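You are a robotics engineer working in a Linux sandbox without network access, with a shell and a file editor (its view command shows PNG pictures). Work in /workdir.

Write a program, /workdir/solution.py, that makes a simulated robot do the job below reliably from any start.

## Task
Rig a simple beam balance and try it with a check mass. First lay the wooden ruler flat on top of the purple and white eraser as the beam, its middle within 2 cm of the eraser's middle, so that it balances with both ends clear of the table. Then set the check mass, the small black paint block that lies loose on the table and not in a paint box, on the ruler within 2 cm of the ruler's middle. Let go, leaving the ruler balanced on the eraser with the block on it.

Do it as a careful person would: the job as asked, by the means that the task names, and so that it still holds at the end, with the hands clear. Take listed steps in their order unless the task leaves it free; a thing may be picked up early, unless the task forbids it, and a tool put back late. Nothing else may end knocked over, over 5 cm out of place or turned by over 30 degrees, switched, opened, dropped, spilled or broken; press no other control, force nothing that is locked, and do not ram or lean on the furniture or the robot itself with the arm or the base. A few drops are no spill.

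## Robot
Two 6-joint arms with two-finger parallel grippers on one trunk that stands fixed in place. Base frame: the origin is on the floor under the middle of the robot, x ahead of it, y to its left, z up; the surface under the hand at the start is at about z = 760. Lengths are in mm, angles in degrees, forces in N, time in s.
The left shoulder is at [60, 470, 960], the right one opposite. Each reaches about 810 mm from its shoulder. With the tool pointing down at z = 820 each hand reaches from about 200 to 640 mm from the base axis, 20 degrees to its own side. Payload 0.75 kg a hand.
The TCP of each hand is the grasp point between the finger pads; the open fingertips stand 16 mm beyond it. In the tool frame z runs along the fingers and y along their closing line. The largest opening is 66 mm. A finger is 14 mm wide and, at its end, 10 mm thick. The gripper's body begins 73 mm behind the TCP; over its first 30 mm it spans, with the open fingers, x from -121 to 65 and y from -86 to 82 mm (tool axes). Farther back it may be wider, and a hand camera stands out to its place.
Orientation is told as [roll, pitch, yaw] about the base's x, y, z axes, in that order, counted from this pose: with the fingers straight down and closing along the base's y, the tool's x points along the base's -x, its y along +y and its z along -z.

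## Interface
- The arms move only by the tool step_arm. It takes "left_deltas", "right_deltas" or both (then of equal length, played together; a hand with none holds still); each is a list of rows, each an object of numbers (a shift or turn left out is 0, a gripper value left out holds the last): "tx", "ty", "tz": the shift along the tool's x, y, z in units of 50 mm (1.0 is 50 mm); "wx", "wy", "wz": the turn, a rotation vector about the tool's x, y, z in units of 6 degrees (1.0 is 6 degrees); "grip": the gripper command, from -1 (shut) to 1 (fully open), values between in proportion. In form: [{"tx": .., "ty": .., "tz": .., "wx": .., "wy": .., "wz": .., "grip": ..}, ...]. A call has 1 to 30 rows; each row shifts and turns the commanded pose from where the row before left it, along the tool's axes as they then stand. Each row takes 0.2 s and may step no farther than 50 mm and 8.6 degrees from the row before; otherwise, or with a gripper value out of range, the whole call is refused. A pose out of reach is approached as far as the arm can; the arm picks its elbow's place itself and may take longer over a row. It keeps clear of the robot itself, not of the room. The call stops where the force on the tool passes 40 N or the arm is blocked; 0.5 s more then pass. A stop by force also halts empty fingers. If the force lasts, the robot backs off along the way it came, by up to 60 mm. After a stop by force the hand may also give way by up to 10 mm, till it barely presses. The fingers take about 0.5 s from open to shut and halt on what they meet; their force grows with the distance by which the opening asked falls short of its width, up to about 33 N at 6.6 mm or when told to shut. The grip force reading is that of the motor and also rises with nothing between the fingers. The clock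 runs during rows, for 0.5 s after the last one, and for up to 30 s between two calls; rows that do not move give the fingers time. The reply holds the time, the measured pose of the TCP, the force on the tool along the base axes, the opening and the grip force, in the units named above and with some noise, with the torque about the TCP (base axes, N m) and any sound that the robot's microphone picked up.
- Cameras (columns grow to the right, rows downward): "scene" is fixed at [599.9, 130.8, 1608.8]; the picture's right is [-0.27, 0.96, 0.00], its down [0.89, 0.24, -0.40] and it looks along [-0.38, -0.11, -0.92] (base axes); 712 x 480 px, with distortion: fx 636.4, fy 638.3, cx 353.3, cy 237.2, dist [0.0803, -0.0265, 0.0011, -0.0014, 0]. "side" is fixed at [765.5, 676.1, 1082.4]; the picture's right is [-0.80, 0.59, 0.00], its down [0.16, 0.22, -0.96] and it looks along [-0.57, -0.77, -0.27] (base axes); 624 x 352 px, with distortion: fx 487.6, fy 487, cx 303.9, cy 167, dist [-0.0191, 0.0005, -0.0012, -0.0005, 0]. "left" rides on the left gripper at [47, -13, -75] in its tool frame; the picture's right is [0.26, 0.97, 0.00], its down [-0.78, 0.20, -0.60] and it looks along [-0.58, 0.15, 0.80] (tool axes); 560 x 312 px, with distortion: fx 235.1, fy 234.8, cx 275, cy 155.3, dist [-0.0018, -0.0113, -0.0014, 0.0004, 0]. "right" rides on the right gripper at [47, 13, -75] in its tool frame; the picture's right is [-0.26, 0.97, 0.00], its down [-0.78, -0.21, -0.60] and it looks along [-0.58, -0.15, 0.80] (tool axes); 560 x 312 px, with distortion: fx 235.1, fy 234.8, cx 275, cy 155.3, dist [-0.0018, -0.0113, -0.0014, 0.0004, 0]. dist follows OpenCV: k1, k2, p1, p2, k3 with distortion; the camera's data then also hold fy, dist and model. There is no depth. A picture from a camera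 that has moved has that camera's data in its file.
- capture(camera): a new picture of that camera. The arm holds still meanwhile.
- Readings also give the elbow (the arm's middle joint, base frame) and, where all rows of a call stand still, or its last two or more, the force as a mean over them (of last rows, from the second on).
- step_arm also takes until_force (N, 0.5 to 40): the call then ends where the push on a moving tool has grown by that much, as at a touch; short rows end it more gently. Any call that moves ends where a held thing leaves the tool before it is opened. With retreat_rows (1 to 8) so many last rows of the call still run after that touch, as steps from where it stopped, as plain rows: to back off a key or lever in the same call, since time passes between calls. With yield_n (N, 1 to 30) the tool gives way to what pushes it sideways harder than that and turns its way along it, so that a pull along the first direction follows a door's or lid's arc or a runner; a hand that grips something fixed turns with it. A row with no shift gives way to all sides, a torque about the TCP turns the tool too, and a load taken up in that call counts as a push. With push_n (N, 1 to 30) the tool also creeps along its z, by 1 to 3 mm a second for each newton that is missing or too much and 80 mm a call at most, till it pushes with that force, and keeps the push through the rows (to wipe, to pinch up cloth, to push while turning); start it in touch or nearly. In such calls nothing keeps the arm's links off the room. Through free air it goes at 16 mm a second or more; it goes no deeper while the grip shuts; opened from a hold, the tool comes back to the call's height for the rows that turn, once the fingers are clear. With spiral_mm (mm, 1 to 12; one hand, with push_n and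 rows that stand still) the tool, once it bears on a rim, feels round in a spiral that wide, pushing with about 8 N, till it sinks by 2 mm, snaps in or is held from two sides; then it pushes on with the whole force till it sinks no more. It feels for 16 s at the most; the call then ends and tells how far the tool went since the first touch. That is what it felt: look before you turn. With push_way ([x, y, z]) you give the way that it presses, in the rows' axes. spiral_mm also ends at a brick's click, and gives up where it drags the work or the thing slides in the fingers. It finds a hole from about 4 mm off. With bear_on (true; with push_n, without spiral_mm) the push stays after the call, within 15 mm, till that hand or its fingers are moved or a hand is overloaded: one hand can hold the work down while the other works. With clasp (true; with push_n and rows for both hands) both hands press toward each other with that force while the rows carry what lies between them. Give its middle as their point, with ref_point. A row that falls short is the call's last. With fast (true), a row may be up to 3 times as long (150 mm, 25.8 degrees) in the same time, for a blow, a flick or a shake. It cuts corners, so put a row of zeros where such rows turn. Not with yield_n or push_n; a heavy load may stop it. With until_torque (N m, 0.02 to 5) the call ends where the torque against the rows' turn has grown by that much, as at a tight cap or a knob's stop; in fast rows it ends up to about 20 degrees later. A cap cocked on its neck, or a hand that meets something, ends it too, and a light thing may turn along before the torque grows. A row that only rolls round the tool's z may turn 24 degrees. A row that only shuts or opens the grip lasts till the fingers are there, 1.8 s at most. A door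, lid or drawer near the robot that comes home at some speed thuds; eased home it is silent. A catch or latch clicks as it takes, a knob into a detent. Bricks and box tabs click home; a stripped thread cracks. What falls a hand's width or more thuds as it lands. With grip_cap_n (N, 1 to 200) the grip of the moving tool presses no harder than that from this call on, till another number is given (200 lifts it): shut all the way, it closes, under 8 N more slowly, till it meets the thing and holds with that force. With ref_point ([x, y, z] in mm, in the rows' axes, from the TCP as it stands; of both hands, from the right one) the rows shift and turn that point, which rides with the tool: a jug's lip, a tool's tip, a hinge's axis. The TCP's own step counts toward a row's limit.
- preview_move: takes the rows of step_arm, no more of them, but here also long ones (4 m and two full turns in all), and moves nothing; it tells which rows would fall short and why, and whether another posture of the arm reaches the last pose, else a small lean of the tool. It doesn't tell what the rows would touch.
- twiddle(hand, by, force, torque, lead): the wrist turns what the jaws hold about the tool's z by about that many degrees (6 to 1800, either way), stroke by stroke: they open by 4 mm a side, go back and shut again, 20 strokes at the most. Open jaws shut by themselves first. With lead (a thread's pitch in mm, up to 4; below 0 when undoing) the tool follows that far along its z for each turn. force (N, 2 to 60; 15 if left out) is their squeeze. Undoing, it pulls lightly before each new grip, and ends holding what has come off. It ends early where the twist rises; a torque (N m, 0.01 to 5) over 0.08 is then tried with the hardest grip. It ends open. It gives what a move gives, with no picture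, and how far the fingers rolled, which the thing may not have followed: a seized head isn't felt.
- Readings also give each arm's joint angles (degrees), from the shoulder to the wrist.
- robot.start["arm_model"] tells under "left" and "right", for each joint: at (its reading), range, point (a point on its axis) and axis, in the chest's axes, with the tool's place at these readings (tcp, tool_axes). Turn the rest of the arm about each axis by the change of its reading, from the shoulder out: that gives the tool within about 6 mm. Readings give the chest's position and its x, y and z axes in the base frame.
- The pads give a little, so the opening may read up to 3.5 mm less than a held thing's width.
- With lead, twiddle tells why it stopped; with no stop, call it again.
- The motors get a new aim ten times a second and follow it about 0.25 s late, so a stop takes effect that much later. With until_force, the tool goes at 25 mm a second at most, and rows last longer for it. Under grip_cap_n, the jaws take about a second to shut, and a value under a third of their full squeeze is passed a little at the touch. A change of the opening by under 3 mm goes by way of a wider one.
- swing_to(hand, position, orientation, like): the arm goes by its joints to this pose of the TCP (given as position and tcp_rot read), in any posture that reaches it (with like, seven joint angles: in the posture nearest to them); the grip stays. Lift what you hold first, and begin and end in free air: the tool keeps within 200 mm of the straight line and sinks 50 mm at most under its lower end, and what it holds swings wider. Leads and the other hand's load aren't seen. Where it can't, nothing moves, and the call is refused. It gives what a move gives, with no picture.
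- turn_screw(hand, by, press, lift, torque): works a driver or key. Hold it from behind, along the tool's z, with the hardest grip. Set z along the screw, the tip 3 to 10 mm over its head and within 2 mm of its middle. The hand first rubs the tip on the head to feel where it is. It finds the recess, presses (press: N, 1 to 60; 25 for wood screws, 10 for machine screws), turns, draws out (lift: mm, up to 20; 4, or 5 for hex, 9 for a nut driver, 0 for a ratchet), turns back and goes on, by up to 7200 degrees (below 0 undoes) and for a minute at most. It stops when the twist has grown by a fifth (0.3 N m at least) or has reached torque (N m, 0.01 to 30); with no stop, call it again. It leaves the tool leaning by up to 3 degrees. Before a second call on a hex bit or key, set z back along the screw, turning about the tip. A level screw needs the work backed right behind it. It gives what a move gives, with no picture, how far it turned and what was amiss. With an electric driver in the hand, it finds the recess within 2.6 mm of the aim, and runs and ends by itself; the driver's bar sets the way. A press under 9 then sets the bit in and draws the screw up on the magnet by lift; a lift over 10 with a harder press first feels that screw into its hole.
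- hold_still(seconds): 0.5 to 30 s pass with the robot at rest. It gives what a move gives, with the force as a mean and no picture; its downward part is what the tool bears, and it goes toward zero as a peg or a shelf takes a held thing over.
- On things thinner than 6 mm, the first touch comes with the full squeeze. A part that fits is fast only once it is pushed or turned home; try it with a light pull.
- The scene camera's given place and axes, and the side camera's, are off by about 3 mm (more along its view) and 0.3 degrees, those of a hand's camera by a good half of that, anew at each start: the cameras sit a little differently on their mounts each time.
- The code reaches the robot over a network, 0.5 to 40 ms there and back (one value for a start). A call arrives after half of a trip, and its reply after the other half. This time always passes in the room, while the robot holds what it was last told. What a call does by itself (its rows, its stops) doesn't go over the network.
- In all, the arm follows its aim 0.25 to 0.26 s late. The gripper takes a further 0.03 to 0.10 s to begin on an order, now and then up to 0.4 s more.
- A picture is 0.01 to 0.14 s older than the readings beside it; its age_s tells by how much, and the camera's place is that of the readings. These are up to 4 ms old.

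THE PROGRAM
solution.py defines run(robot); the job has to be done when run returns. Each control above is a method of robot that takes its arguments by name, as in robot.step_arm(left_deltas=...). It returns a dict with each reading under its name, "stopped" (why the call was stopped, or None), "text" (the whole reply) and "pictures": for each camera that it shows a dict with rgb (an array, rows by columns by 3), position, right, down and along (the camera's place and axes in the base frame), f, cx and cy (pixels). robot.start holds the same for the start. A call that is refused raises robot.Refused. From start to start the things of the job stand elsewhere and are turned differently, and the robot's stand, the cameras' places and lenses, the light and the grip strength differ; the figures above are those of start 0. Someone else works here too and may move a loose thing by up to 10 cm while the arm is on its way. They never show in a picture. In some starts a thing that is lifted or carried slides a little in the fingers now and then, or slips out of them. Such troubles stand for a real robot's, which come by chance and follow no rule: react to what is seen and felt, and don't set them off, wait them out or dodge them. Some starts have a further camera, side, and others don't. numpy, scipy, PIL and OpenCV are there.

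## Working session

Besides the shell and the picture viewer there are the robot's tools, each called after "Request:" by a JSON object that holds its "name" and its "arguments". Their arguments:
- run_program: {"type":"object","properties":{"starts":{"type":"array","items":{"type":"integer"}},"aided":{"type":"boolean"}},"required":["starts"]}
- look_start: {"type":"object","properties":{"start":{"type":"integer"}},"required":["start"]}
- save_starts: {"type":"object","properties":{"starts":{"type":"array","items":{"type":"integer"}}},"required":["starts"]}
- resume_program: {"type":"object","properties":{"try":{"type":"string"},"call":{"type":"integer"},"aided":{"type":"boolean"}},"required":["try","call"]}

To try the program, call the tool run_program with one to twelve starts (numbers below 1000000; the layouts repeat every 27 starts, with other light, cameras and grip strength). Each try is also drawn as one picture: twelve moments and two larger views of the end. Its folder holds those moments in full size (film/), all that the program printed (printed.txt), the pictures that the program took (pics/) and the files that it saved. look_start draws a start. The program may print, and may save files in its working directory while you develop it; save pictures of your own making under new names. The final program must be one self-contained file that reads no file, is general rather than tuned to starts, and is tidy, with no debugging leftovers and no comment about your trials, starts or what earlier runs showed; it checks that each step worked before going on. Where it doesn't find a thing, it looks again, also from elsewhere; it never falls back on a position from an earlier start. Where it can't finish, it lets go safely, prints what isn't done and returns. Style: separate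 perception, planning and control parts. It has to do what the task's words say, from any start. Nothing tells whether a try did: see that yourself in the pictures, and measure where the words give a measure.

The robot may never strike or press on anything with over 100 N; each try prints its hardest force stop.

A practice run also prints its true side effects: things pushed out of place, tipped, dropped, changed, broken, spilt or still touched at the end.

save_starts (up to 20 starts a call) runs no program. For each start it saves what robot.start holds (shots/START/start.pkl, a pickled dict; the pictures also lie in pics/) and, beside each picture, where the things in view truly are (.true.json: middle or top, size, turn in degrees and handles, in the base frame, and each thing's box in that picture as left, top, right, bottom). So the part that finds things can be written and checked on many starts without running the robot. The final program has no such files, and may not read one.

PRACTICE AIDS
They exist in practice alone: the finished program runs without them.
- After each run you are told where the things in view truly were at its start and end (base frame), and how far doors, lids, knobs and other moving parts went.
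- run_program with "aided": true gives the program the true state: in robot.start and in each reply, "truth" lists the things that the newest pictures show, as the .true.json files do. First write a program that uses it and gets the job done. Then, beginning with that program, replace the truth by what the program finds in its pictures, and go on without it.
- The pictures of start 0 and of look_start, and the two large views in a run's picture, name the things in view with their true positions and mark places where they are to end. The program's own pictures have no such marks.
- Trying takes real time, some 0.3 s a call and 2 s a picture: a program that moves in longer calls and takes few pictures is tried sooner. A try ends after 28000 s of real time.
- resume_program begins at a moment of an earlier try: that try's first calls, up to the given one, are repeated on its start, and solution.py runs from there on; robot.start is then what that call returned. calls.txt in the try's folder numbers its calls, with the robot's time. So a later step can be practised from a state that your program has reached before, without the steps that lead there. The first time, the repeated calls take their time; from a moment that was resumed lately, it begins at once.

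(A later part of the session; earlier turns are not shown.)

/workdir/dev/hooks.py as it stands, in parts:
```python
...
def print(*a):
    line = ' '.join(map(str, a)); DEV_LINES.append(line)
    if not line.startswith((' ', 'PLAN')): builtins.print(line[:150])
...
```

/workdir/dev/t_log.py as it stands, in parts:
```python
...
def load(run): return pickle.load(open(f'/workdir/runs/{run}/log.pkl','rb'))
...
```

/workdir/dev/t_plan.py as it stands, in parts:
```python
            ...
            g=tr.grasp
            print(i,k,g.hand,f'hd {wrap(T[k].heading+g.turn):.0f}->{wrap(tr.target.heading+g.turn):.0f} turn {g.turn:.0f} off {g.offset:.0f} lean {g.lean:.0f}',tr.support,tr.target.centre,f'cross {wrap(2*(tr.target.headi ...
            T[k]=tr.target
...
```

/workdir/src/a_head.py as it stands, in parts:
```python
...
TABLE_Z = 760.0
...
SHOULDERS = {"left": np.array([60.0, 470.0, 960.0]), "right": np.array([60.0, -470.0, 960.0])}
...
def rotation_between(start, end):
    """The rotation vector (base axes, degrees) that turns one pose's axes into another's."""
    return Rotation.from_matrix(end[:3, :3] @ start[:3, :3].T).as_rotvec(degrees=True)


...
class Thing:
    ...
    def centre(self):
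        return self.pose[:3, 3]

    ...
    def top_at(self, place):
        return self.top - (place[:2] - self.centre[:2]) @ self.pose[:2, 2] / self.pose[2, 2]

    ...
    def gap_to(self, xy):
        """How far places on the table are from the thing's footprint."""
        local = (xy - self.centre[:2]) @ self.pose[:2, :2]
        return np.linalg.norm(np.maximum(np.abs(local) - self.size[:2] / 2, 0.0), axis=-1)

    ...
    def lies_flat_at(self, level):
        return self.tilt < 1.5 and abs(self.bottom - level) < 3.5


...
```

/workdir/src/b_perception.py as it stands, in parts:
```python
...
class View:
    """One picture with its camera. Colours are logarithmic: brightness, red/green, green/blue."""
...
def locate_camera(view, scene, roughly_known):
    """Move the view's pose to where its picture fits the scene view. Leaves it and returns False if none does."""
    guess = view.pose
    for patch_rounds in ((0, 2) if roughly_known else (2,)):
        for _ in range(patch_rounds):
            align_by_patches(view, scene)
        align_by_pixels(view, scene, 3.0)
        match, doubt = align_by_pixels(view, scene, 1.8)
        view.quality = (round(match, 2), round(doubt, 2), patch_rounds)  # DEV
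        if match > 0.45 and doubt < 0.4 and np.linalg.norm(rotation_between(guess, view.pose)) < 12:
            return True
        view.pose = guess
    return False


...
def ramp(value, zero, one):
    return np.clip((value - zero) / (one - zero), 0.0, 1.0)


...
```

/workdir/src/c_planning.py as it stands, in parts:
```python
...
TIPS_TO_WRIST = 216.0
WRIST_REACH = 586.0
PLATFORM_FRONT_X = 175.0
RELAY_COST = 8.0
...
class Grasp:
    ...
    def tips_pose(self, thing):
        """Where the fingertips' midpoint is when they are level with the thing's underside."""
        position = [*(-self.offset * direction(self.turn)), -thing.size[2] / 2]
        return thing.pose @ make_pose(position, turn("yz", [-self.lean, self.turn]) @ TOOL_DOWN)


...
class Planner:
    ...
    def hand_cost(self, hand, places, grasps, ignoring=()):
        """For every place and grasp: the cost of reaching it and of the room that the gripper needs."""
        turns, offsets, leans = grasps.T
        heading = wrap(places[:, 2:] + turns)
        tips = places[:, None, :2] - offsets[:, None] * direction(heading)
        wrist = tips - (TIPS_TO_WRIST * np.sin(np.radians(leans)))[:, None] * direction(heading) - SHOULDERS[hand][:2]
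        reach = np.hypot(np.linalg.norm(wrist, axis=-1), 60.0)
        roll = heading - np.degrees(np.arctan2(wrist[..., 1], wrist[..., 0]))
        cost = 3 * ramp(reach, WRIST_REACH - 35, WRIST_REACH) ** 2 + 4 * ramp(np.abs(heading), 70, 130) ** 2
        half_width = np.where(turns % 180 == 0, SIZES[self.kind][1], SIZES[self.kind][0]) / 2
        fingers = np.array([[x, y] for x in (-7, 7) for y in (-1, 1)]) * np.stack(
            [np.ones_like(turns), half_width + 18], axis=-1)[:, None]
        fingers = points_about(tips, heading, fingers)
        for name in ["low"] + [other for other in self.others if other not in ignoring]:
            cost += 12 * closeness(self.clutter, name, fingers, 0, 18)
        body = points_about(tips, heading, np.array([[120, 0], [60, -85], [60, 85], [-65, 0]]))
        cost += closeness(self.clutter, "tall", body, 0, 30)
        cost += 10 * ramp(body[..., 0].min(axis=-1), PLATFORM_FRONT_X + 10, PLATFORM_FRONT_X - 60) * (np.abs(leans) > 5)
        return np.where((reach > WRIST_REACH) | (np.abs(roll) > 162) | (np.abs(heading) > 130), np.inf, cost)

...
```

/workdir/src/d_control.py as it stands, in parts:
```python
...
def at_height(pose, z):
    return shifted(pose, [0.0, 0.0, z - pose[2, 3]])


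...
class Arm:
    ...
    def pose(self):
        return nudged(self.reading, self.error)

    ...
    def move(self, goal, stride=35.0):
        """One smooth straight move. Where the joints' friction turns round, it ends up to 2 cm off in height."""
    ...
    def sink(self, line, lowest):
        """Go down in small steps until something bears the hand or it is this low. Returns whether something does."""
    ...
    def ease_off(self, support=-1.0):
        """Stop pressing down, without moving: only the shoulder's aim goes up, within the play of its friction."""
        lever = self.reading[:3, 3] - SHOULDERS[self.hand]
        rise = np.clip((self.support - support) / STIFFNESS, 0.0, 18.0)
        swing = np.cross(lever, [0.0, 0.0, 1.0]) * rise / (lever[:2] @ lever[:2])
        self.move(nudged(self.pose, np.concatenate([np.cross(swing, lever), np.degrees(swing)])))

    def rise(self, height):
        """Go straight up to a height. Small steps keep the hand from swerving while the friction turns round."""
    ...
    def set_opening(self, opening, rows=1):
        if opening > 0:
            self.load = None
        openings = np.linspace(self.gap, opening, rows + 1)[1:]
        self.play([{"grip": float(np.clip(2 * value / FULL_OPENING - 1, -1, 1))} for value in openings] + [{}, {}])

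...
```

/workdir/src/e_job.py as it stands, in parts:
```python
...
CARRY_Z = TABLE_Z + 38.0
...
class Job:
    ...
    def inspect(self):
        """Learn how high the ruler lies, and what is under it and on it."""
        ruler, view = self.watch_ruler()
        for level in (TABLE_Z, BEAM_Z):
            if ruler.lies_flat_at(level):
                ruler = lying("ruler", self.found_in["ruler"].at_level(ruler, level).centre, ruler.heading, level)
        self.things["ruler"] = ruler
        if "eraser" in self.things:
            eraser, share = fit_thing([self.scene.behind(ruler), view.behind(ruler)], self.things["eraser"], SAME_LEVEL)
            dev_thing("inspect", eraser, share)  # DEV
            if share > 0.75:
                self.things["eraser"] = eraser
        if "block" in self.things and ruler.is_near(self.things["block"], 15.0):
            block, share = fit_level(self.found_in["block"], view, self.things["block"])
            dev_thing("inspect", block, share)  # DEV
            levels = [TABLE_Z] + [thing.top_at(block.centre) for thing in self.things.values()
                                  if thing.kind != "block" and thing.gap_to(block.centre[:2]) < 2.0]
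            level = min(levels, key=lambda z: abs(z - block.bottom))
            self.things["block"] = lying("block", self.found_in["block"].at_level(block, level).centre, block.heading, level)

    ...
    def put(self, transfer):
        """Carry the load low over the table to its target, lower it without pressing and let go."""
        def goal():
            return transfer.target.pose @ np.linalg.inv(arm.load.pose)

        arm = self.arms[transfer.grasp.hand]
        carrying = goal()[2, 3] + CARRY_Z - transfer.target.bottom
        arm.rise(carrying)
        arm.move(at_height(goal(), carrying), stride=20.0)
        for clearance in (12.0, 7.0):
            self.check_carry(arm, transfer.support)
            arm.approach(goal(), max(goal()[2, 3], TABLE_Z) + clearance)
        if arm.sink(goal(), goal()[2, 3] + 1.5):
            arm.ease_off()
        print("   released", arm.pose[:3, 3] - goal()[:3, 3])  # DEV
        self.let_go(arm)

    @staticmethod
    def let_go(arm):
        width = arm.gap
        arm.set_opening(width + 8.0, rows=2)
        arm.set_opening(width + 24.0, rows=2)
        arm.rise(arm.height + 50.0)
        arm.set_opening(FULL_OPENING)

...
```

```bash
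cd /workdir && n=$(grep -n 'PLAN block' runs/010_start14/dev.txt | tail -2 | head -1 | cut -d: -f1); tail -n +$n runs/010_start14/dev.txt | grep -v '^   \. ' | cut -c1-130 | grep -v 'LOOK\|SCENE'
```

```text
PLAN block left turn/offset/lean 180.0 0.0 10.0 -> ruler [489.2  66.0 780.0] 137
   CONFIRM block [350.2 -30.4 765.0] hd 120.7 tilt 0.0 0.98
   CONFIRM block [349.9 -30.3 765.0] hd 120.5 tilt 0.0 0.8
   CONFIRM block [349.4 -29.7 765.0] hd 121.7 tilt 0.0 0.5
   HOLD [ 2.2  0.0 -0.8] [-179.9   10.4   -1.9]
      TRUE block [355.0, -28.0, 766.0] 30.0 0
      TRUE block [354.0, -28.0, 766.0] 30.0 0
      TRUE block [355.0, -27.0, 766.0] 30.0 0
      TRUE block [356.0, -28.0, 771.0] 30.0 0
      TRUE block [354.0, -26.0, 800.0] 30.0 0
      TRUE block [478.0, 77.0, 808.0] 46.0 2
      TRUE block [478.0, 77.0, 809.0] 46.0 2
   BEAM ruler [489.0  66.1 773.5] hd 137.3 tilt 0.0 1.0
      TRUE block [482.0, 78.0, 809.0] 45.0 2
      TRUE block [481.0, 80.0, 800.0] 46.0 1
      TRUE block [480.0, 81.0, 794.0] 46.0 0
   BEAM ruler [489.0  66.1 773.5] hd 137.3 tilt 0.0 0.94
      TRUE block [481.0, 79.0, 790.0] 45.0 0
      TRUE block [479.0, 81.0, 787.0] 45.0 0
      TRUE block [479.0, 80.0, 785.0] 46.0 0
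      TRUE block [479.0, 80.0, 784.0] 46.0 0
      TRUE block [480.0, 78.0, 784.0] 45.0 1
      TRUE block [480.0, 80.0, 781.0] 45.0 1
   released [ 0.7 -0.4  0.4]
      TRUE block [480.0, 80.0, 779.0] 45.0 0
   FIND ruler [491.3  64.6 761.5] hd 137.3 tilt 0.0 0.99 0.89
   FIND block [477.6  75.7 765.0] hd 136.6 tilt 0.0 1.0 0.81
   INSPECT ruler [489.4  65.9 772.5] hd 137.3 tilt 0.1 0.99
   INSPECT ruler [489.4  65.9 772.5] hd 137.3 tilt 0.1 1.0
   INSPECT ruler [489.3  65.9 772.4] hd 137.3 tilt 0.2 1.0
   INSPECT eraser [490.1  64.9 766.0] hd -52.9 tilt 0.0 0.0
   INSPECT block [474.9  78.0 779.4] hd 136.1 tilt 0.6 1.0
PLAN block left turn/offset/lean 180.0 0.0 10.0 -> ruler [489.1  66.1 780.0] 137
   CONFIRM block [475.1  77.5 780.0] hd 136.7 tilt 0.0 0.98
   CONFIRM block [475.0  77.4 780.0] hd 136.7 tilt 0.0 0.9
   CONFIRM block [474.9  77.4 780.0] hd 136.4 tilt 0.0 0.75
      TRUE block [479.0, 79.0, 779.0] 47.0 0
   HOLD [-0.2  0.0  0.9] [179.8   9.7   0.2]
      TRUE block [478.0, 80.0, 779.0] 47.0 1
      TRUE block [478.0, 82.0, 780.0] 47.0 1
      TRUE block [479.0, 81.0, 781.0] 47.0 1
      TRUE block [480.0, 79.0, 784.0] 47.0 0
      TRUE block [480.0, 79.0, 802.0] 47.0 0
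      TRUE block [496.0, 64.0, 826.0] 47.0 2
   BEAM ruler [488.7  66.5 773.5] hd 137.3 tilt 0.0 1.0
      TRUE block [494.0, 66.0, 794.0] 48.0 1
      TRUE block [491.0, 67.0, 787.0] 48.0 1
   BEAM ruler [488.7  66.3 773.5] hd 137.3 tilt 0.0 1.0
      TRUE block [493.0, 69.0, 787.0] 48.0 1
      TRUE block [494.0, 68.0, 787.0] 48.0 0
      TRUE block [494.0, 67.0, 786.0] 48.0 0
      TRUE block [494.0, 67.0, 784.0] 48.0 0
      TRUE block [494.0, 67.0, 783.0] 48.0 0
      TRUE block [494.0, 68.0, 781.0] 48.0 1
      TRUE block [493.0, 68.0, 779.0] 48.0 1
   released [-0.0  0.5  0.9]
      TRUE block [493.0, 68.0, 779.0] 48.0 0
   FIND ruler [491.3  64.7 761.5] hd 137.3 tilt 0.0 1.0 0.96
   FIND block [490.7  63.7 765.0] hd 138.8 tilt 0.0 1.0 0.88
   INSPECT ruler [489.4  65.9 772.5] hd 137.2 tilt 0.1 1.0
   INSPECT ruler [489.4  66.0 772.4] hd 137.3 tilt 0.1 1.0
   INSPECT ruler [489.4  66.0 772.4] hd 137.3 tilt 0.1 1.0
   INSPECT eraser [490.1  64.9 766.0] hd -52.9 tilt 0.0 0.0
   INSPECT block [488.0  65.9 779.7] hd 138.9 tilt 0.8 1.0
Done: the ruler is balanced 2 mm off the eraser's middle, with the block 1 mm off its own.
```

```bash
cd /workdir && n=$(grep -n 'released \[-0.1  0.6 -1.1' runs/010_start11/dev.txt | head -1 | cut -d: -f1); sed -n "$((n-8)),$((n+40))p" runs/010_start11/dev.txt | cut -c1-170
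```

```text
   . r 318.1 n 2 [396.4 132.4 787.4] [  0.6 -25.6  57.2] F [-2.2, -4.2, 4.2] T [-0.32, 0.08, 0.03] gap 19.9 30.9  
      TRUE block [402.0, 133.0, 788.0] 147.0 0
   . r 319.0 n 2 [396.7 131.5 784.8] [  0.3 -25.4  57.3] F [-15.3, -26.1, 3.2] T [0.21, -0.02, -0.01] gap 19.9 30.7  
      TRUE block [402.0, 132.0, 786.0] 147.0 0
   . r 320.0 n 2 [396.5 131.3 782.6] [  0.4 -25.2  57.4] F [-12.7, -21.2, 3.5] T [0.04, -0.14, 0.0] gap 19.9 31.0  
      TRUE block [402.0, 132.0, 783.0] 147.0 0
   . r 321.0 n 2 [397.0 131.5 778.3] [  0.3 -25.4  57.3] F [11.0, 19.5, 3.0] T [-0.34, 0.08, 0.02] gap 19.9 30.9  
      TRUE block [402.0, 132.0, 779.0] 147.0 0
   released [-0.1  0.6 -1.1]
   . r 322.3 n 4 [396.6 131.0 775.0] [  0.5 -25.3  57.2] F [10.0, 17.6, 1.8] T [-0.35, 0.11, 0.01] gap 28.4 0.0  
      TRUE block [403.0, 132.0, 779.0] 147.0 0
   . r 323.6 n 4 [396.8 131.1 773.7] [  0.6 -25.3  57.1] F [11.7, 19.9, 0.8] T [-0.1, 0.0, 0.03] gap 43.7 0.6  
      TRUE ruler [380.0, 126.0, 774.0] 26.0 12
      TRUE eraser [384.0, 123.0, 768.0] 46.0 11
      TRUE block [396.0, 137.0, 781.0] 148.0 12
   . r 324.5 n 2 [396.6 130.0 775.3] [  0.7 -25.0  57.1] F [7.6, 13.4, 0.3] T [-0.25, 0.04, 0.04] gap 43.7 0.1  
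      TRUE ruler [379.0, 125.0, 773.0] 26.0 0
      TRUE eraser [385.0, 122.0, 766.0] 46.0 0
      TRUE block [396.0, 135.0, 779.0] 148.0 0
   . r 325.5 n 2 [396.8 130.3 773.5] [  0.6 -25.2  57.1] F [10.4, 18.6, -2.2] T [0.03, 0.2, 0.02] gap 43.7 0.5  
      TRUE ruler [379.0, 126.0, 774.0] 27.0 12
      TRUE block [394.0, 138.0, 781.0] 148.0 12
   . r 326.4 n 2 [396.6 129.6 774.0] [  0.6 -25.0  57.0] F [-2.4, -4.5, -4.6] T [0.43, -0.06, -0.05] gap 43.7 0.5  
      TRUE ruler [379.0, 125.0, 774.0] 27.0 11
      TRUE eraser [385.0, 121.0, 766.0] 46.0 0
      TRUE block [394.0, 137.0, 781.0] 148.0 11
   . r 327.3 n 2 [398.5 132.7 789.3] [  0.4 -25.7  57.1] F [-15.3, -26.0, -0.1] T [0.33, -0.09, -0.01] gap 43.7 0.0  
      TRUE ruler [379.0, 124.0, 773.0] 26.0 0
      TRUE block [395.0, 136.0, 779.0] 147.0 0
   . r 328.8 n 5 [394.5 126.1 800.4] [  0.2 -23.5  57.1] F [-3.5, -5.3, -8.0] T [0.19, -0.27, 0.05] gap 43.7 0.0  
   . r 330.2 n 3 [394.5 127.3 802.1] [  0.3 -23.8  57.1] F [18.6, 29.6, -4.1] T [-0.34, 0.07, -0.01] gap 66.1 0.0  
   . r 331.4 n 5 [394.8 128.5 880.6] [  0.6 -25.7  57.3] F [-8.3, -13.1, -0.3] T [0.27, -0.07, 0.01] gap 66.1 0.0  ['right hand out of reach, approached as far as the arm
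   . r 337.9 n 30 [ 296.2 -508.1  991.4] [1.8 0.4 0.2] F [-3.6, 2.0, -9.0] T [0.03, -0.39, -0.03] gap 66.1 0.1  
   . r 338.9 n 2 [ 299.3 -511.1 1000.7] [ 0.2  0.1 -0.2] F [-3.3, -0.2, -7.5] T [0.14, -0.14, -0.01] gap 66.1 0.1  
  SCENE 43
   FIND ruler [403.0 136.5 773.5] hd 26.7 tilt 0.0 0.63 0.67
   FIND block [397.7 133.2 765.0] hd 58.6 tilt 0.0 0.92 0.82
   . r 349.8 n 21 [ 400.5 -323.9  952.9] [-0.6  1.2 89.6] F [-14.1, -5.9, -4.2] T [-0.17, 0.1, -0.01] gap 66.1 0.1  
   . r 350.8 n 2 [ 399.1 -318.4  950.6] [ 0.2 -0.0 90.2] F [-13.7, -5.4, -2.6] T [-0.2, 0.18, 0.0] gap 66.1 0.2  
  LOOK 44 right True 0.89 0.02 2.0 err [ 0.5 -6.6 -2.5 -3.9 -1.1  2.8] at [ 406.7 -326.9  953.3]
   FIND ruler [374.9 121.1 773.5] hd 26.7 tilt 0.0 1.0 0.47
   . r 362.3 n 21 [ 306.6 -510.0  994.3] [0.8 0.3 0.6] F [13.8, -1.3, 0.8] T [-0.17, -0.33, 0.03] gap 66.1 0.0  
   . r 363.2 n 2 [ 300.1 -509.6 1000.8] [ 0.5 -0.1 -0.2] F [13.3, -2.1, 2.5] T [0.02, -0.38, -0.03] gap 66.1 0.0  
   . l 367.0 n 16 [347.4 208.3 894.6] [  1.9 -16.5 -63.7] F [-9.6, 9.2, -0.1] T [0.29, 0.2, -0.05] gap 66.2 0.0  
   . l 367.9 n 2 [345.3 200.0 885.8] [  0.1 -17.1 -63.2] F [-8.2, 8.0, 1.2] T [0.28, 0.24, -0.04] gap 66.2 0.1  
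  LOOK 45 left True 0.9 0.02 0.0 err [-8.1 -1.0  5.0 -2.7  0.2  0.6] at [346.0 199.9 886.3]
  LOOK 46 left True 0.89 0.02 0.0 err [-8.2 -1.1  5.0 -2.8  0.2  0.4] at [346.0 199.7 886.2]
  LOOK 47 left True 0.9 0.02 0.0 err [-8.2 -1.1  5.0 -2.8  0.2  0.4] at [345.9 199.7 886.2]
   INSPECT ruler [375.3 122.2 772.7] hd 26.9 tilt 0.2 0.98
```

```bash
cd /workdir && cat > dev/t_rel.py <<'EOF'
import re,glob,sys,numpy as np
def nums(s): return np.array([float(x) for x in re.findall(r'-?\d+\.\d+',s)])
for f in sorted(glob.glob('/workdir/runs/0[01]*/dev.txt')):
    if f<'/workdir/runs/008' or (len(sys.argv)>1 and not any(a in f for a in sys.argv[1:])): continue
    L=open(f).read().split('\n'); last=None; plan=''
    for i,l in enumerate(L):
        m=re.match(r'   \. (\w) ([\d.]+) n (\d+) (\[.*?\]) (\[.*?\]) F (\[.*?\])',l)
        if m: last=nums(m[4]); F=nums(m[6])
        if l.startswith('PLAN'): plan=' '.join(l.split()[1:2]+l.split()[6:9])
        if 'released' in l:
            zs=[];tilt=0;xy=0
            for k in L[i+1:i+40]:
                m=re.match(r'   \. (\w) ([\d.]+) n (\d+) (\[.*?\])',k)
                if m:
                    p=nums(m[4])-last
                    if p[2]>12: break
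                    zs.append(p[2]); xy=max(xy,np.linalg.norm(p[:2]))
                elif 'TRUE' in k: tilt=max(tilt,float(k.split()[-1]))
            print(f.split('/')[3],plan,l.strip(),'Fz',F[2],'dz',np.round(zs[:2],1),'min %.1f xy %.1f tilt %d'%(min(zs),xy,tilt))
EOF
python3 dev/t_rel.py
```

```text
008_start12 ruler 0.0 -> eraser released [-1.1 -0.1  1.0] Fz 4.3 dz [-0.1  0. ] min -0.1 xy 2.1 tilt 0
008_start12 block 0.0 -> table released [ 0.1 -0.4  0.9] Fz 4.5 dz [0.1 0.3] min 0.1 xy 1.7 tilt 0
008_start12 block 0.0 -> ruler released [-0.1 -1.0  0.4] Fz 5.5 dz [-2.5 -3. ] min -3.1 xy 5.0 tilt 0
008_start13 block 0.0 -> ruler released [0.8 1.4 1.4] Fz 1.0 dz [-0.1 -0.4] min -0.4 xy 1.5 tilt 0
008_start20 ruler 0.0 -> eraser released [-1.0 -0.7  0.7] Fz 4.1 dz [0. 0.] min 0.0 xy 1.9 tilt 0
008_start20 block 0.0 -> table released [0.8 2.4 1.8] Fz 4.2 dz [-0.2 -0.4] min -1.6 xy 5.1 tilt 0
008_start20 block 0.0 -> ruler released [ 1.2 -0.1  1.1] Fz 3.3 dz [0.1 0.1] min -0.9 xy 3.4 tilt 0
008_start21 ruler 0.0 -> eraser released [-0.1 -0.1  1.4] Fz 4.5 dz [-0.3 -0.4] min -0.4 xy 1.7 tilt 0
008_start21 block 0.0 -> table released [-1.1 -0.4 -0.6] Fz 4.5 dz [0.1 0.1] min -0.1 xy 1.8 tilt 0
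008_start21 block 5.0 -> ruler released [ 1.9 -2.0  4.6] Fz 3.2 dz [ 0.  -0.2] min -0.2 xy 3.6 tilt 0
008_start31 ruler 4.0 -> eraser released [ 0.2 -0.3 -1.0] Fz 5.0 dz [0.4 0.3] min -0.1 xy 4.4 tilt 0
008_start31 block 25.0 -> ruler released [-1.0 -0.1  0.9] Fz 3.4 dz [0.8 0.4] min -1.3 xy 2.3 tilt 0
008_start6 ruler 4.0 -> eraser released [ 0.1 -1.2 -0.3] Fz 5.8 dz [ 0.  -0.1] min -1.4 xy 2.9 tilt 0
008_start6 ruler 4.0 -> table released [-0.3  0.8  8.5] Fz 3.0 dz [0.1 0.1] min -0.4 xy 3.9 tilt 0
008_start6 ruler 4.0 -> eraser released [1.3 0.4 1.2] Fz 4.6 dz [-0.2 -0.3] min -2.4 xy 3.2 tilt 0
008_start6 block 0.0 -> ruler released [0.8 0.3 1.0] Fz 3.9 dz [-1.3 -1.5] min -1.5 xy 3.4 tilt 0
008_start6 block 5.0 -> table released [-1.3  1.1  3.1] Fz 1.6 dz [0. 0.] min 0.0 xy 1.7 tilt 0
008_start6 block 5.0 -> ruler released [ 0.5 -1.2  1.9] Fz 7.1 dz [-0.1 -0.4] min -3.9 xy 2.7 tilt 0
008_start6 block 5.0 -> table released [-0.4  0.9  1.1] Fz 5.5 dz [0.1 0.2] min -1.1 xy 2.6 tilt 0
008_start6 block 5.0 -> ruler released [-0.2 -0.4  2.1] Fz 4.7 dz [-0.2 -0.3] min -0.8 xy 3.6 tilt 0
008_start6 block 5.0 -> table released [-0.4 -0.0  2.8] Fz 3.9 dz [0.1 0.3] min -0.2 xy 2.6 tilt 0
008_start6 block 5.0 -> ruler released [ 1.7 -1.5  0.9] Fz 6.1 dz [-0.1 -0.3] min -1.6 xy 2.6 tilt 0
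008_start6 block 5.0 -> table released [-0.6  0.5  1.1] Fz 6.1 dz [0.  0.1] min -2.0 xy 2.2 tilt 0
008_start6 block 5.0 -> ruler released [-0.6 -0.0  1.2] Fz 4.5 dz [-0.3 -0.4] min -0.9 xy 1.7 tilt 0
008_start6 block 5.0 -> table released [ 1.4 -1.8  3.2] Fz 4.0 dz [0.2 0.4] min 0.0 xy 3.3 tilt 0
008_start6 block 5.0 -> ruler released [-0.4 -1.4  0.9] Fz 4.4 dz [-0.3 -0.5] min -1.0 xy 2.2 tilt 0
008_start6 block 5.0 -> table released [ 0.9 -0.8  1.8] Fz 2.7 dz [0.1 0.2] min 0.1 xy 2.2 tilt 0
008_start6 block 5.0 -> ruler released [-1.1  0.9  1.0] Fz 3.1 dz [-0.3 -0.4] min -0.5 xy 3.5 tilt 0
008_start6 block 5.0 -> table released [ 0.1 -0.0  1.9] Fz 4.5 dz [0.1 0.2] min -0.4 xy 2.5 tilt 0
008_start6 block 5.0 -> ruler released [-0.2  1.7  0.4] Fz 4.0 dz [-0.3 -0.4] min -0.7 xy 1.8 tilt 0
008_start6 block 5.0 -> table released [-0.8  2.0  1.3] Fz 4.6 dz [0.1 0.2] min -0.8 xy 2.5 tilt 0
008_start6 block 5.0 -> ruler released [-0.7  0.4 -0.1] Fz 4.0 dz [-0.8 -0.9] min -1.6 xy 2.6 tilt 0
008_start6 block 5.0 -> table released [-0.3 -0.3  1.9] Fz 0.3 dz [0.3 0.4] min 0.3 xy 3.7 tilt 0
008_start6 block 5.0 -> ruler released [ 0.6 -0.7  1.5] Fz 4.5 dz [-0.1 -0.3] min -0.3 xy 2.5 tilt 0
009_start16 ruler 0.0 -> eraser released [ 0.2 -0.1  0.1] Fz 4.7 dz [-0.1 -0.2] min -0.2 xy 2.1 tilt 0
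009_start16 block 0.0 -> ruler released [1.2 0.0 0.2] Fz 4.0 dz [-0.1 -0.1] min -0.2 xy 2.4 tilt 0
009_start3 ruler 4.0 -> eraser released [0.6 0.3 1.1] Fz 1.7 dz [-0.2 -0.4] min -1.8 xy 2.9 tilt 0
009_start3 block 15.0 -> ruler released [-0.8  0.5  1.0] Fz 5.2 dz [-0.2 -0.1] min -0.2 xy 2.1 tilt 0
009_start39 ruler 0.0 -> eraser released [-0.2  0.0 -0.3] Fz 4.2 dz [ 0.1 -0.1] min -0.2 xy 2.9 tilt 0
009_start39 block 0.0 -> table released [-0.4  0.4  0.2] Fz 4.9 dz [-0.4 -1.1] min -1.9 xy 2.9 tilt 0
009_start39 block 0.0 -> ruler released [ 0.2 -0.4  0.5] Fz 3.4 dz [ 0.  -0.2] min -0.2 xy 2.2 tilt 0
009_start6 ruler 4.0 -> eraser released [-0.8  1.6  0.6] Fz 3.3 dz [-0.4 -0.3] min -0.7 xy 1.6 tilt 0
009_start6 block 0.0 -> ruler released [-0.5 -0.5 -0.1] Fz 3.4 dz [0. 0.] min -0.4 xy 3.4 tilt 0
009_start7 ruler 0.0 -> eraser released [ 0.4  1.7 -0.8] Fz 2.4 dz [-0.9 -1.2] min -1.2 xy 3.4 tilt 0
009_start7 block 0.0 -> table released [-1.0 -1.8 -0.2] Fz 3.4 dz [-0.3 -0.2] min -0.3 xy 2.7 tilt 0
009_start7 block 5.0 -> ruler released [0.7 0.0 0.8] Fz 5.1 dz [-0.1 -1.1] min -1.2 xy 1.6 tilt 0
009_start9 ruler 0.0 -> table released [-1.1  1.0 -0.1] Fz 3.0 dz [0.  0.1] min 0.0 xy 2.1 tilt 0
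009_start9 ruler 0.0 -> eraser released [-0.4 -1.5 -0.7] Fz 4.4 dz [-1.1 -1.4] min -1.4 xy 2.2 tilt 0
009_start9 block 0.0 -> ruler released [-1.2 -1.1  0.4] Fz 4.2 dz [-0.4 -0.7] min -0.7 xy 2.5 tilt 0
010_start11 ruler 0.0 -> eraser released [-0.9  0.1  1.1] Fz 3.9 dz [-0.5 -0.9] min -1.0 xy 3.4 tilt 0
010_start11 block 25.0 -> ruler released [-0.1  0.6 -1.1] Fz 3.0 dz [-3.3 -4.6] min -4.8 xy 1.9 tilt 12
010_start11 block 0.0 -> ruler released [ 0.4 -2.2  1.7] Fz 0.8 dz [-1.2 -1.3] min -1.3 xy 3.0 tilt 0
010_start14 ruler 4.0 -> eraser released [-1.1  1.5  0.6] Fz 4.7 dz [-0.5 -0.5] min -0.8 xy 2.5 tilt 0
010_start14 block 0.0 -> table released [-0.7 -0.6 -0.9] Fz 5.8 dz [-1.4 -2. ] min -2.0 xy 3.1 tilt 0
010_start14 block 10.0 -> ruler released [ 0.7 -0.4  0.4] Fz 4.7 dz [-0.6 -1.1] min -1.6 xy 2.6 tilt 0
010_start14 block 10.0 -> ruler released [-0.0  0.5  0.9] Fz 4.2 dz [-2.  -2.5] min -2.9 xy 2.8 tilt 0
010_start8 ruler 0.0 -> eraser released [-1.0  0.2 -0.8] Fz 4.1 dz [-0.1 -0.4] min -0.4 xy 1.2 tilt 0
010_start8 block 25.0 -> table released [-0.6 -0.5  2.6] Fz 5.2 dz [-2.5 -2.6] min -2.6 xy 6.3 tilt 0
010_start8 ruler 12.0 -> eraser released [ 0.1 -1.0 -0.9] Fz 3.3 dz [-0.3 -0.5] min -1.7 xy 5.4 tilt 0
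```

```bash
cd /workdir && cp -r src src_v2 && python3 - <<'EOF'
import re
def sub(f,a,b):
    s=open(f).read(); assert s.count(a)==1,(f,a,s.count(a)); open(f,'w').write(s.replace(a,b))
P='src/c_planning.py'
sub(P,"WRIST_REACH = 586.0\n","EASY_REACH, WRIST_REACH = 520.0, 586.0  # a nearly stretched arm moves in jerks and misreads forces\n")
sub(P,"cost = 3 * ramp(reach, WRIST_REACH - 35, WRIST_REACH) ** 2 + 4","cost = 14 * ramp(reach, EASY_REACH, WRIST_REACH) ** 2 + 4")
J='src/e_job.py'
sub(J,"""        arm.rise(carrying)
        arm.move(at_height(goal(), carrying), stride=20.0)
""","""        carrying = max(goal()[2, 3] + CARRY_Z - transfer.target.bottom, arm.height + 15.0)
        arm.rise(carrying)
        arm.move(at_height(goal(), carrying), stride=20.0)
""")
sub(J,"        carrying = goal()[2, 3] + CARRY_Z - transfer.target.bottom\n","")
sub(J,"""        if arm.sink(goal(), goal()[2, 3] + 1.5):
            arm.ease_off()
""","""        arm.sink(goal(), goal()[2, 3] + 1.5)
""")
sub(J,"""        width = arm.gap
        arm.set_opening(width + 8.0, rows=2)
""","""        arm.ease_off()
        width = arm.gap
        arm.set_opening(width + 8.0, rows=2)
""")
sub(J,"""                        arm.ease_off()
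                        self.let_go(arm)
""","""                        self.let_go(arm)
""")
sub(J,"""            levels = [TABLE_Z] + [thing.top_at(block.centre) for thing in self.things.values()
                                  if thing.kind != "block" and thing.gap_to(block.centre[:2]) < 2.0]
""","""            levels = [thing.top_at(block.centre) for thing in self.things.values()
                      if thing.kind != "block" and thing.gap_to(block.centre[:2]) < 2.0]
            if not (levels and ruler.lies_flat_at(TABLE_Z)):
                levels.append(TABLE_Z)
""")
B='src/b_perception.py'
sub(B,"""        if match > 0.45 and doubt < 0.4 and np.linalg.norm(rotation_between(guess, view.pose)) < 12:
""","""        plausible = np.linalg.norm(rotation_between(guess, view.pose)) < 12 and abs(view.pose[2, 3] - guess[2, 3]) < 16
        if match > 0.45 and doubt < 0.4 and plausible:
""")
EOF
cat > /tmp/a.py <<'EOF'
exec(open('/workdir/dev/load.py').read())
D=[]
for f in sorted(glob.glob('runs/0[01]*/log.pkl')):
    if f<'runs/007': continue
    L=pickle.load(open(f,'rb'))
    for i,e in enumerate(L):
        if e['cam']=='scene' or 'reading' not in e: continue
        D.append(e['pose'][2,3]-View(e['pic']).pose[2,3])
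print(np.sort(D)[:5],np.sort(D)[-8:])
EOF
python3 /tmp/a.py
python3 - <<'EOF'
s=open('/workdir/dev/t_plan.py').read()
s=s.replace("            print(i,k,g.hand,","            rr=[np.hypot(np.linalg.norm((lambda p:(p[:3,3]-216*p[:3,2])[:2])(g.tips_pose(x))-SHOULDERS[g.hand][:2]),60) for x in (T[k],tr.target)]\n            print(i,k,g.hand,np.round(rr),")
open('/workdir/dev/t_plan.py','w').write(s)
EOF
(python3 dev/t_plan.py $(seq 0 13) > /tmp/p1 & python3 dev/t_plan.py $(seq 14 26) > /tmp/p2; wait); cat /tmp/p1 /tmp/p2 | cut -c1-140
```

```text
[-10.41 -10.32 -10.21  -9.71  -9.6 ] [ 7.4   7.46  7.5   7.58  7.95 26.85 27.48 27.49]
0 ruler left [383. 529.] hd -87->-64 turn 180 off 20 lean 8 eraser [475.   76.  773.5] cross -5 cost 3.6 5.1
0 block right [525. 520.] hd 89->75 turn 90 off 0 lean 10 table [350.   0. 765.] cross 49 cost 10.5 7.9
0 block left [517. 522.] hd -15->-59 turn 0 off 0 lean 15 ruler [475.  76. 780.] cross 5 cost 1.3 10.2
1 ruler right [458. 542.] hd -6->43 turn 180 off 30 lean 12 eraser [431.   17.  773.5] cross 60 cost 9.5 5.1
1 block right [426. 525.] hd 26->48 turn 180 off 0 lean 25 ruler [431.  17. 780.] cross 5 cost 4.3 6.4
2 ruler left [510. 535.] hd 78->-4 turn 180 off 20 lean 4 eraser [478.   99.  773.5] cross 0 cost 2.8 5.1
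2 block right [526. 522.] hd -11->-60 turn 0 off 0 lean -5 table [350. -30. 765.] cross -56 cost 9.7 6.9
2 block left [526. 516.] hd -60->-9 turn 0 off 0 lean 15 ruler [478.  99. 780.] cross -5 cost 1.4 8.4
3 ruler left [535. 552.] hd 73->-19 turn 0 off 20 lean 8 eraser [438.   16.  773.5] cross -20 cost 8.3 4.8
3 block right [507. 528.] hd 20->56 turn 270 off 0 lean 25 ruler [438.  16. 780.] cross -15 cost 4.9 6.3
4 ruler left [392. 539.] hd -71->-63 turn 180 off 30 lean 8 eraser [467.   38.  773.5] cross 75 cost 7.1 4.5
4 block right [367. 563.] hd -22->47 turn 270 off 0 lean 25 ruler [467.  38. 780.] cross 20 cost 10.0 6.0
5 ruler left [415. 542.] hd 85->79 turn 0 off -10 lean -4 eraser [466.   97.  773.5] cross 40 cost 3.4 5.3
5 block left [556. 475.] hd -53->-16 turn 90 off 0 lean 25 ruler [466.  97. 780.] cross -5 cost 7.7 6.8
6 ruler right [499. 528.] hd 81->31 turn 0 off 0 lean 4 eraser [358.  -22.  773.5] cross 90 cost 3.0 3.6
6 block right [405. 524.] hd 58->36 turn 0 off 0 lean 5 ruler [358. -22. 780.] cross 5 cost 0.2 5.1
7 ruler left [424. 536.] hd -95->-34 turn 0 off 20 lean 4 eraser [479.   88.  773.5] cross -75 cost 5.1 5.2
7 block right [424. 526.] hd -79->-60 turn 0 off 0 lean 0 table [341. -30. 765.] cross -26 cost 9.4 6.8
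7 block left [521. 515.] hd -60->-39 turn 0 off 0 lean 15 ruler [479.  88. 780.] cross -5 cost 1.2 8.5
8 ruler left [423. 530.] hd -80->-36 turn 0 off 20 lean 8 eraser [468.   63.  773.5] cross 40 cost 4.7 4.6
8 block right [529. 465.] hd 59->60 turn 270 off 0 lean 25 table [350.   0. 765.] cross 6 cost 13.0 5.9
8 block left [507. 525.] hd -30->-36 turn 180 off 0 lean 15 ruler [468.  63. 780.] cross 0 cost 1.2 7.2
9 ruler left [437. 526.] hd 102->60 turn 180 off -10 lean 0 table [327.   15.  761.5] cross -61 cost 11.8 6.3
9 ruler right [532. 481.] hd 60->-29 turn 180 off 10 lean 4 eraser [ 385.  -113.   773.5] cross 30 cost 2.5 11.8
9 block right [405. 486.] hd 8->-24 turn 0 off 0 lean 0 ruler [ 385. -113.  780.] cross 5 cost 0.1 13.3
10 ruler left [423. 429.] hd -16->-69 turn 0 off 0 lean 0 eraser [288.  111.  773.5] cross -70 cost 2.0 6.2
10 block right [335. 537.] hd 16->76 turn 0 off 0 lean 25 ruler [288. 111. 780.] cross -35 cost 5.1 8.1
11 ruler left [534. 477.] hd 93->51 turn 180 off -10 lean -4 eraser [385.  122.  773.5] cross 5 cost 2.1 3.5
11 block right [532. 526.] hd 78->45 turn 180 off 0 lean 15 table [395.   0. 765.] cross -6 cost 11.6 4.8
11 block left [526. 425.] hd -45->-39 turn 90 off 0 lean 15 ruler [385. 122. 780.] cross 0 cost 1.5 6.3
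12 ruler left [498. 511.] hd 74->80 turn 0 off 0 lean 0 eraser [451.  146.  773.5] cross -25 cost 0.5 7.1
12 block right [473. 531.] hd 82->60 turn 270 off 0 lean 10 table [350.  15. 765.] cross 70 cost 10.2 8.2
12 block left [526. 497.] hd -30->-80 turn 180 off 0 lean 5 ruler [451. 146. 780.] cross 20 cost 0.8 9.2
13 ruler left [500. 546.] hd 19->64 turn 180 off -20 lean -4 eraser [312.  -34.  773.5] cross -50 cost 5.6 4.9
13 block right [394. 507.] hd 47->-16 turn 90 off 0 lean 0 ruler [312. -34. 780.] cross 10 cost 0.6 6.0
14 ruler left [450. 537.] hd 71->-42 turn 0 off 30 lean 8 eraser [496.   67.  773.5] cross 10 cost 5.9 6.1
14 block right [459. 518.] hd -81->-60 turn 180 off 0 lean 0 table [350. -45. 765.] cross -18 cost 10.2 7.8
14 block left [521. 523.] hd -60->-42 turn 180 off 0 lean 20 ruler [496.  67. 780.] cross 0 cost 2.1 9.5
15 ruler left [494. 455.] hd -80->-83 turn 180 off 0 lean 0 eraser [366.  139.  773.5] cross 40 cost 1.2 3.8
15 block left [569. 395.] hd -84->-3 turn 270 off 0 lean 25 ruler [366. 139. 780.] cross -10 cost 11.8 5.1
16 ruler right [476. 506.] hd -82->-29 turn 180 off -20 lean 0 eraser [380.  -88.  773.5] cross -40 cost 4.7 5.8
16 block right [444. 502.] hd -85->-34 turn 180 off 0 lean 0 ruler [380. -88. 780.] cross -5 cost 0.4 7.3
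17 ruler right [531. 537.] hd -96->-70 turn 180 off -20 lean -4 eraser [444.  -80.  773.5] cross 15 cost 4.3 5.6
17 block right [416. 517.] hd 33->20 turn 90 off 0 lean 10 ruler [444. -80. 780.] cross 0 cost 0.8 6.6
18 ruler left [470. 456.] hd -81->-77 turn 0 off 0 lean 0 eraser [351.  124.  773.5] cross 10 cost 0.3 5.5
18 block right [493. 574.] hd 83->68 turn 180 off 0 lean 25 ruler [351. 124. 780.] cross -35 cost 13.3 6.9
19 ruler left [436. 521.] hd -84->-69 turn 0 off 10 lean 4 eraser [440.   86.  773.5] cross 0 cost 0.9 5.4
19 block right [384. 524.] hd -3->-30 turn 180 off 0 lean 0 table [312. -15. 765.] cross 39 cost 8.6 7.4
19 block left [519. 508.] hd -30->-64 turn 180 off 0 lean 10 ruler [440.  86. 780.] cross 5 cost 0.6 9.3
20 ruler left [494. 503.] hd 89->51 turn 0 off 0 lean 0 eraser [487.  211.  773.5] cross 15 cost 0.7 7.0
20 block right [520. 518.] hd 72->60 turn 0 off 0 lean 10 table [350.   0. 765.] cross 9 cost 9.4 8.5
20 block left [523. 466.] hd -30->-39 turn 270 off 0 lean 10 ruler [487. 211. 780.] cross 0 cost 0.8 10.2
21 ruler left [462. 497.] hd 81->64 turn 180 off 0 lean 0 eraser [445.  162.  773.5] cross 0 cost 0.2 7.2
21 block right [529. 514.] hd 41->30 turn 270 off 0 lean 5 table [350. -30. 765.] cross 56 cost 10.6 8.6
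21 block left [526. 457.] hd -60->-81 turn 180 off 0 lean 15 ruler [445. 162. 780.] cross 35 cost 2.1 9.9
22 ruler left [427. 530.] hd 74->73 turn 180 off -10 lean 0 eraser [431.   89.  773.5] cross 0 cost 0.6 6.4
22 block right [468. 532.] hd 31->30 turn 90 off 0 lean 20 table [350.  45. 765.] cross 47 cost 13.4 7.5
22 block left [517. 520.] hd 30->-12 turn 90 off 0 lean 5 ruler [431.  89. 780.] cross 5 cost 0.6 8.4
23 ruler left [497. 477.] hd -78->-35 turn 0 off 0 lean 0 eraser [396.  137.  773.5] cross -5 cost 0.2 5.5
23 block right [463. 519.] hd 38->45 turn 270 off 0 lean 10 table [350.   0. 765.] cross -10 cost 9.3 7.0
23 block left [519. 440.] hd -45->-35 turn 180 off 0 lean 10 ruler [396. 137. 780.] cross 0 cost 0.5 8.5
24 ruler left [452. 444.] hd -90->-35 turn 0 off 0 lean 0 eraser [377.  165.  773.5] cross -5 cost 0.7 5.8
24 block right [524. 515.] hd 56->45 turn 90 off 0 lean 15 table [350.  15. 765.] cross -10 cost 9.7 7.2
24 block left [525. 426.] hd -45->-35 turn 0 off 0 lean 5 ruler [377. 165. 780.] cross 0 cost 0.2 8.6
25 ruler left [439. 505.] hd 89->72 turn 180 off 0 lean 0 eraser [425.  126.  773.5] cross -5 cost 0.4 4.2
25 block right [420. 494.] hd -54->-60 turn 180 off 0 lean 0 table [350. -75. 765.] cross 48 cost 12.2 5.3
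25 block left [530. 439.] hd -60->-83 turn 180 off 0 lean 25 ruler [425. 126. 780.] cross 25 cost 4.1 6.4
26 ruler left [399. 495.] hd 5->76 turn 180 off 0 lean 0 eraser [377.   95.  773.5] cross -15 cost 0.5 3.8
26 block right [475. 560.] hd -73->61 turn 0 off 0 lean 25 ruler [377.  95. 780.] cross -15 cost 9.7 4.9
```

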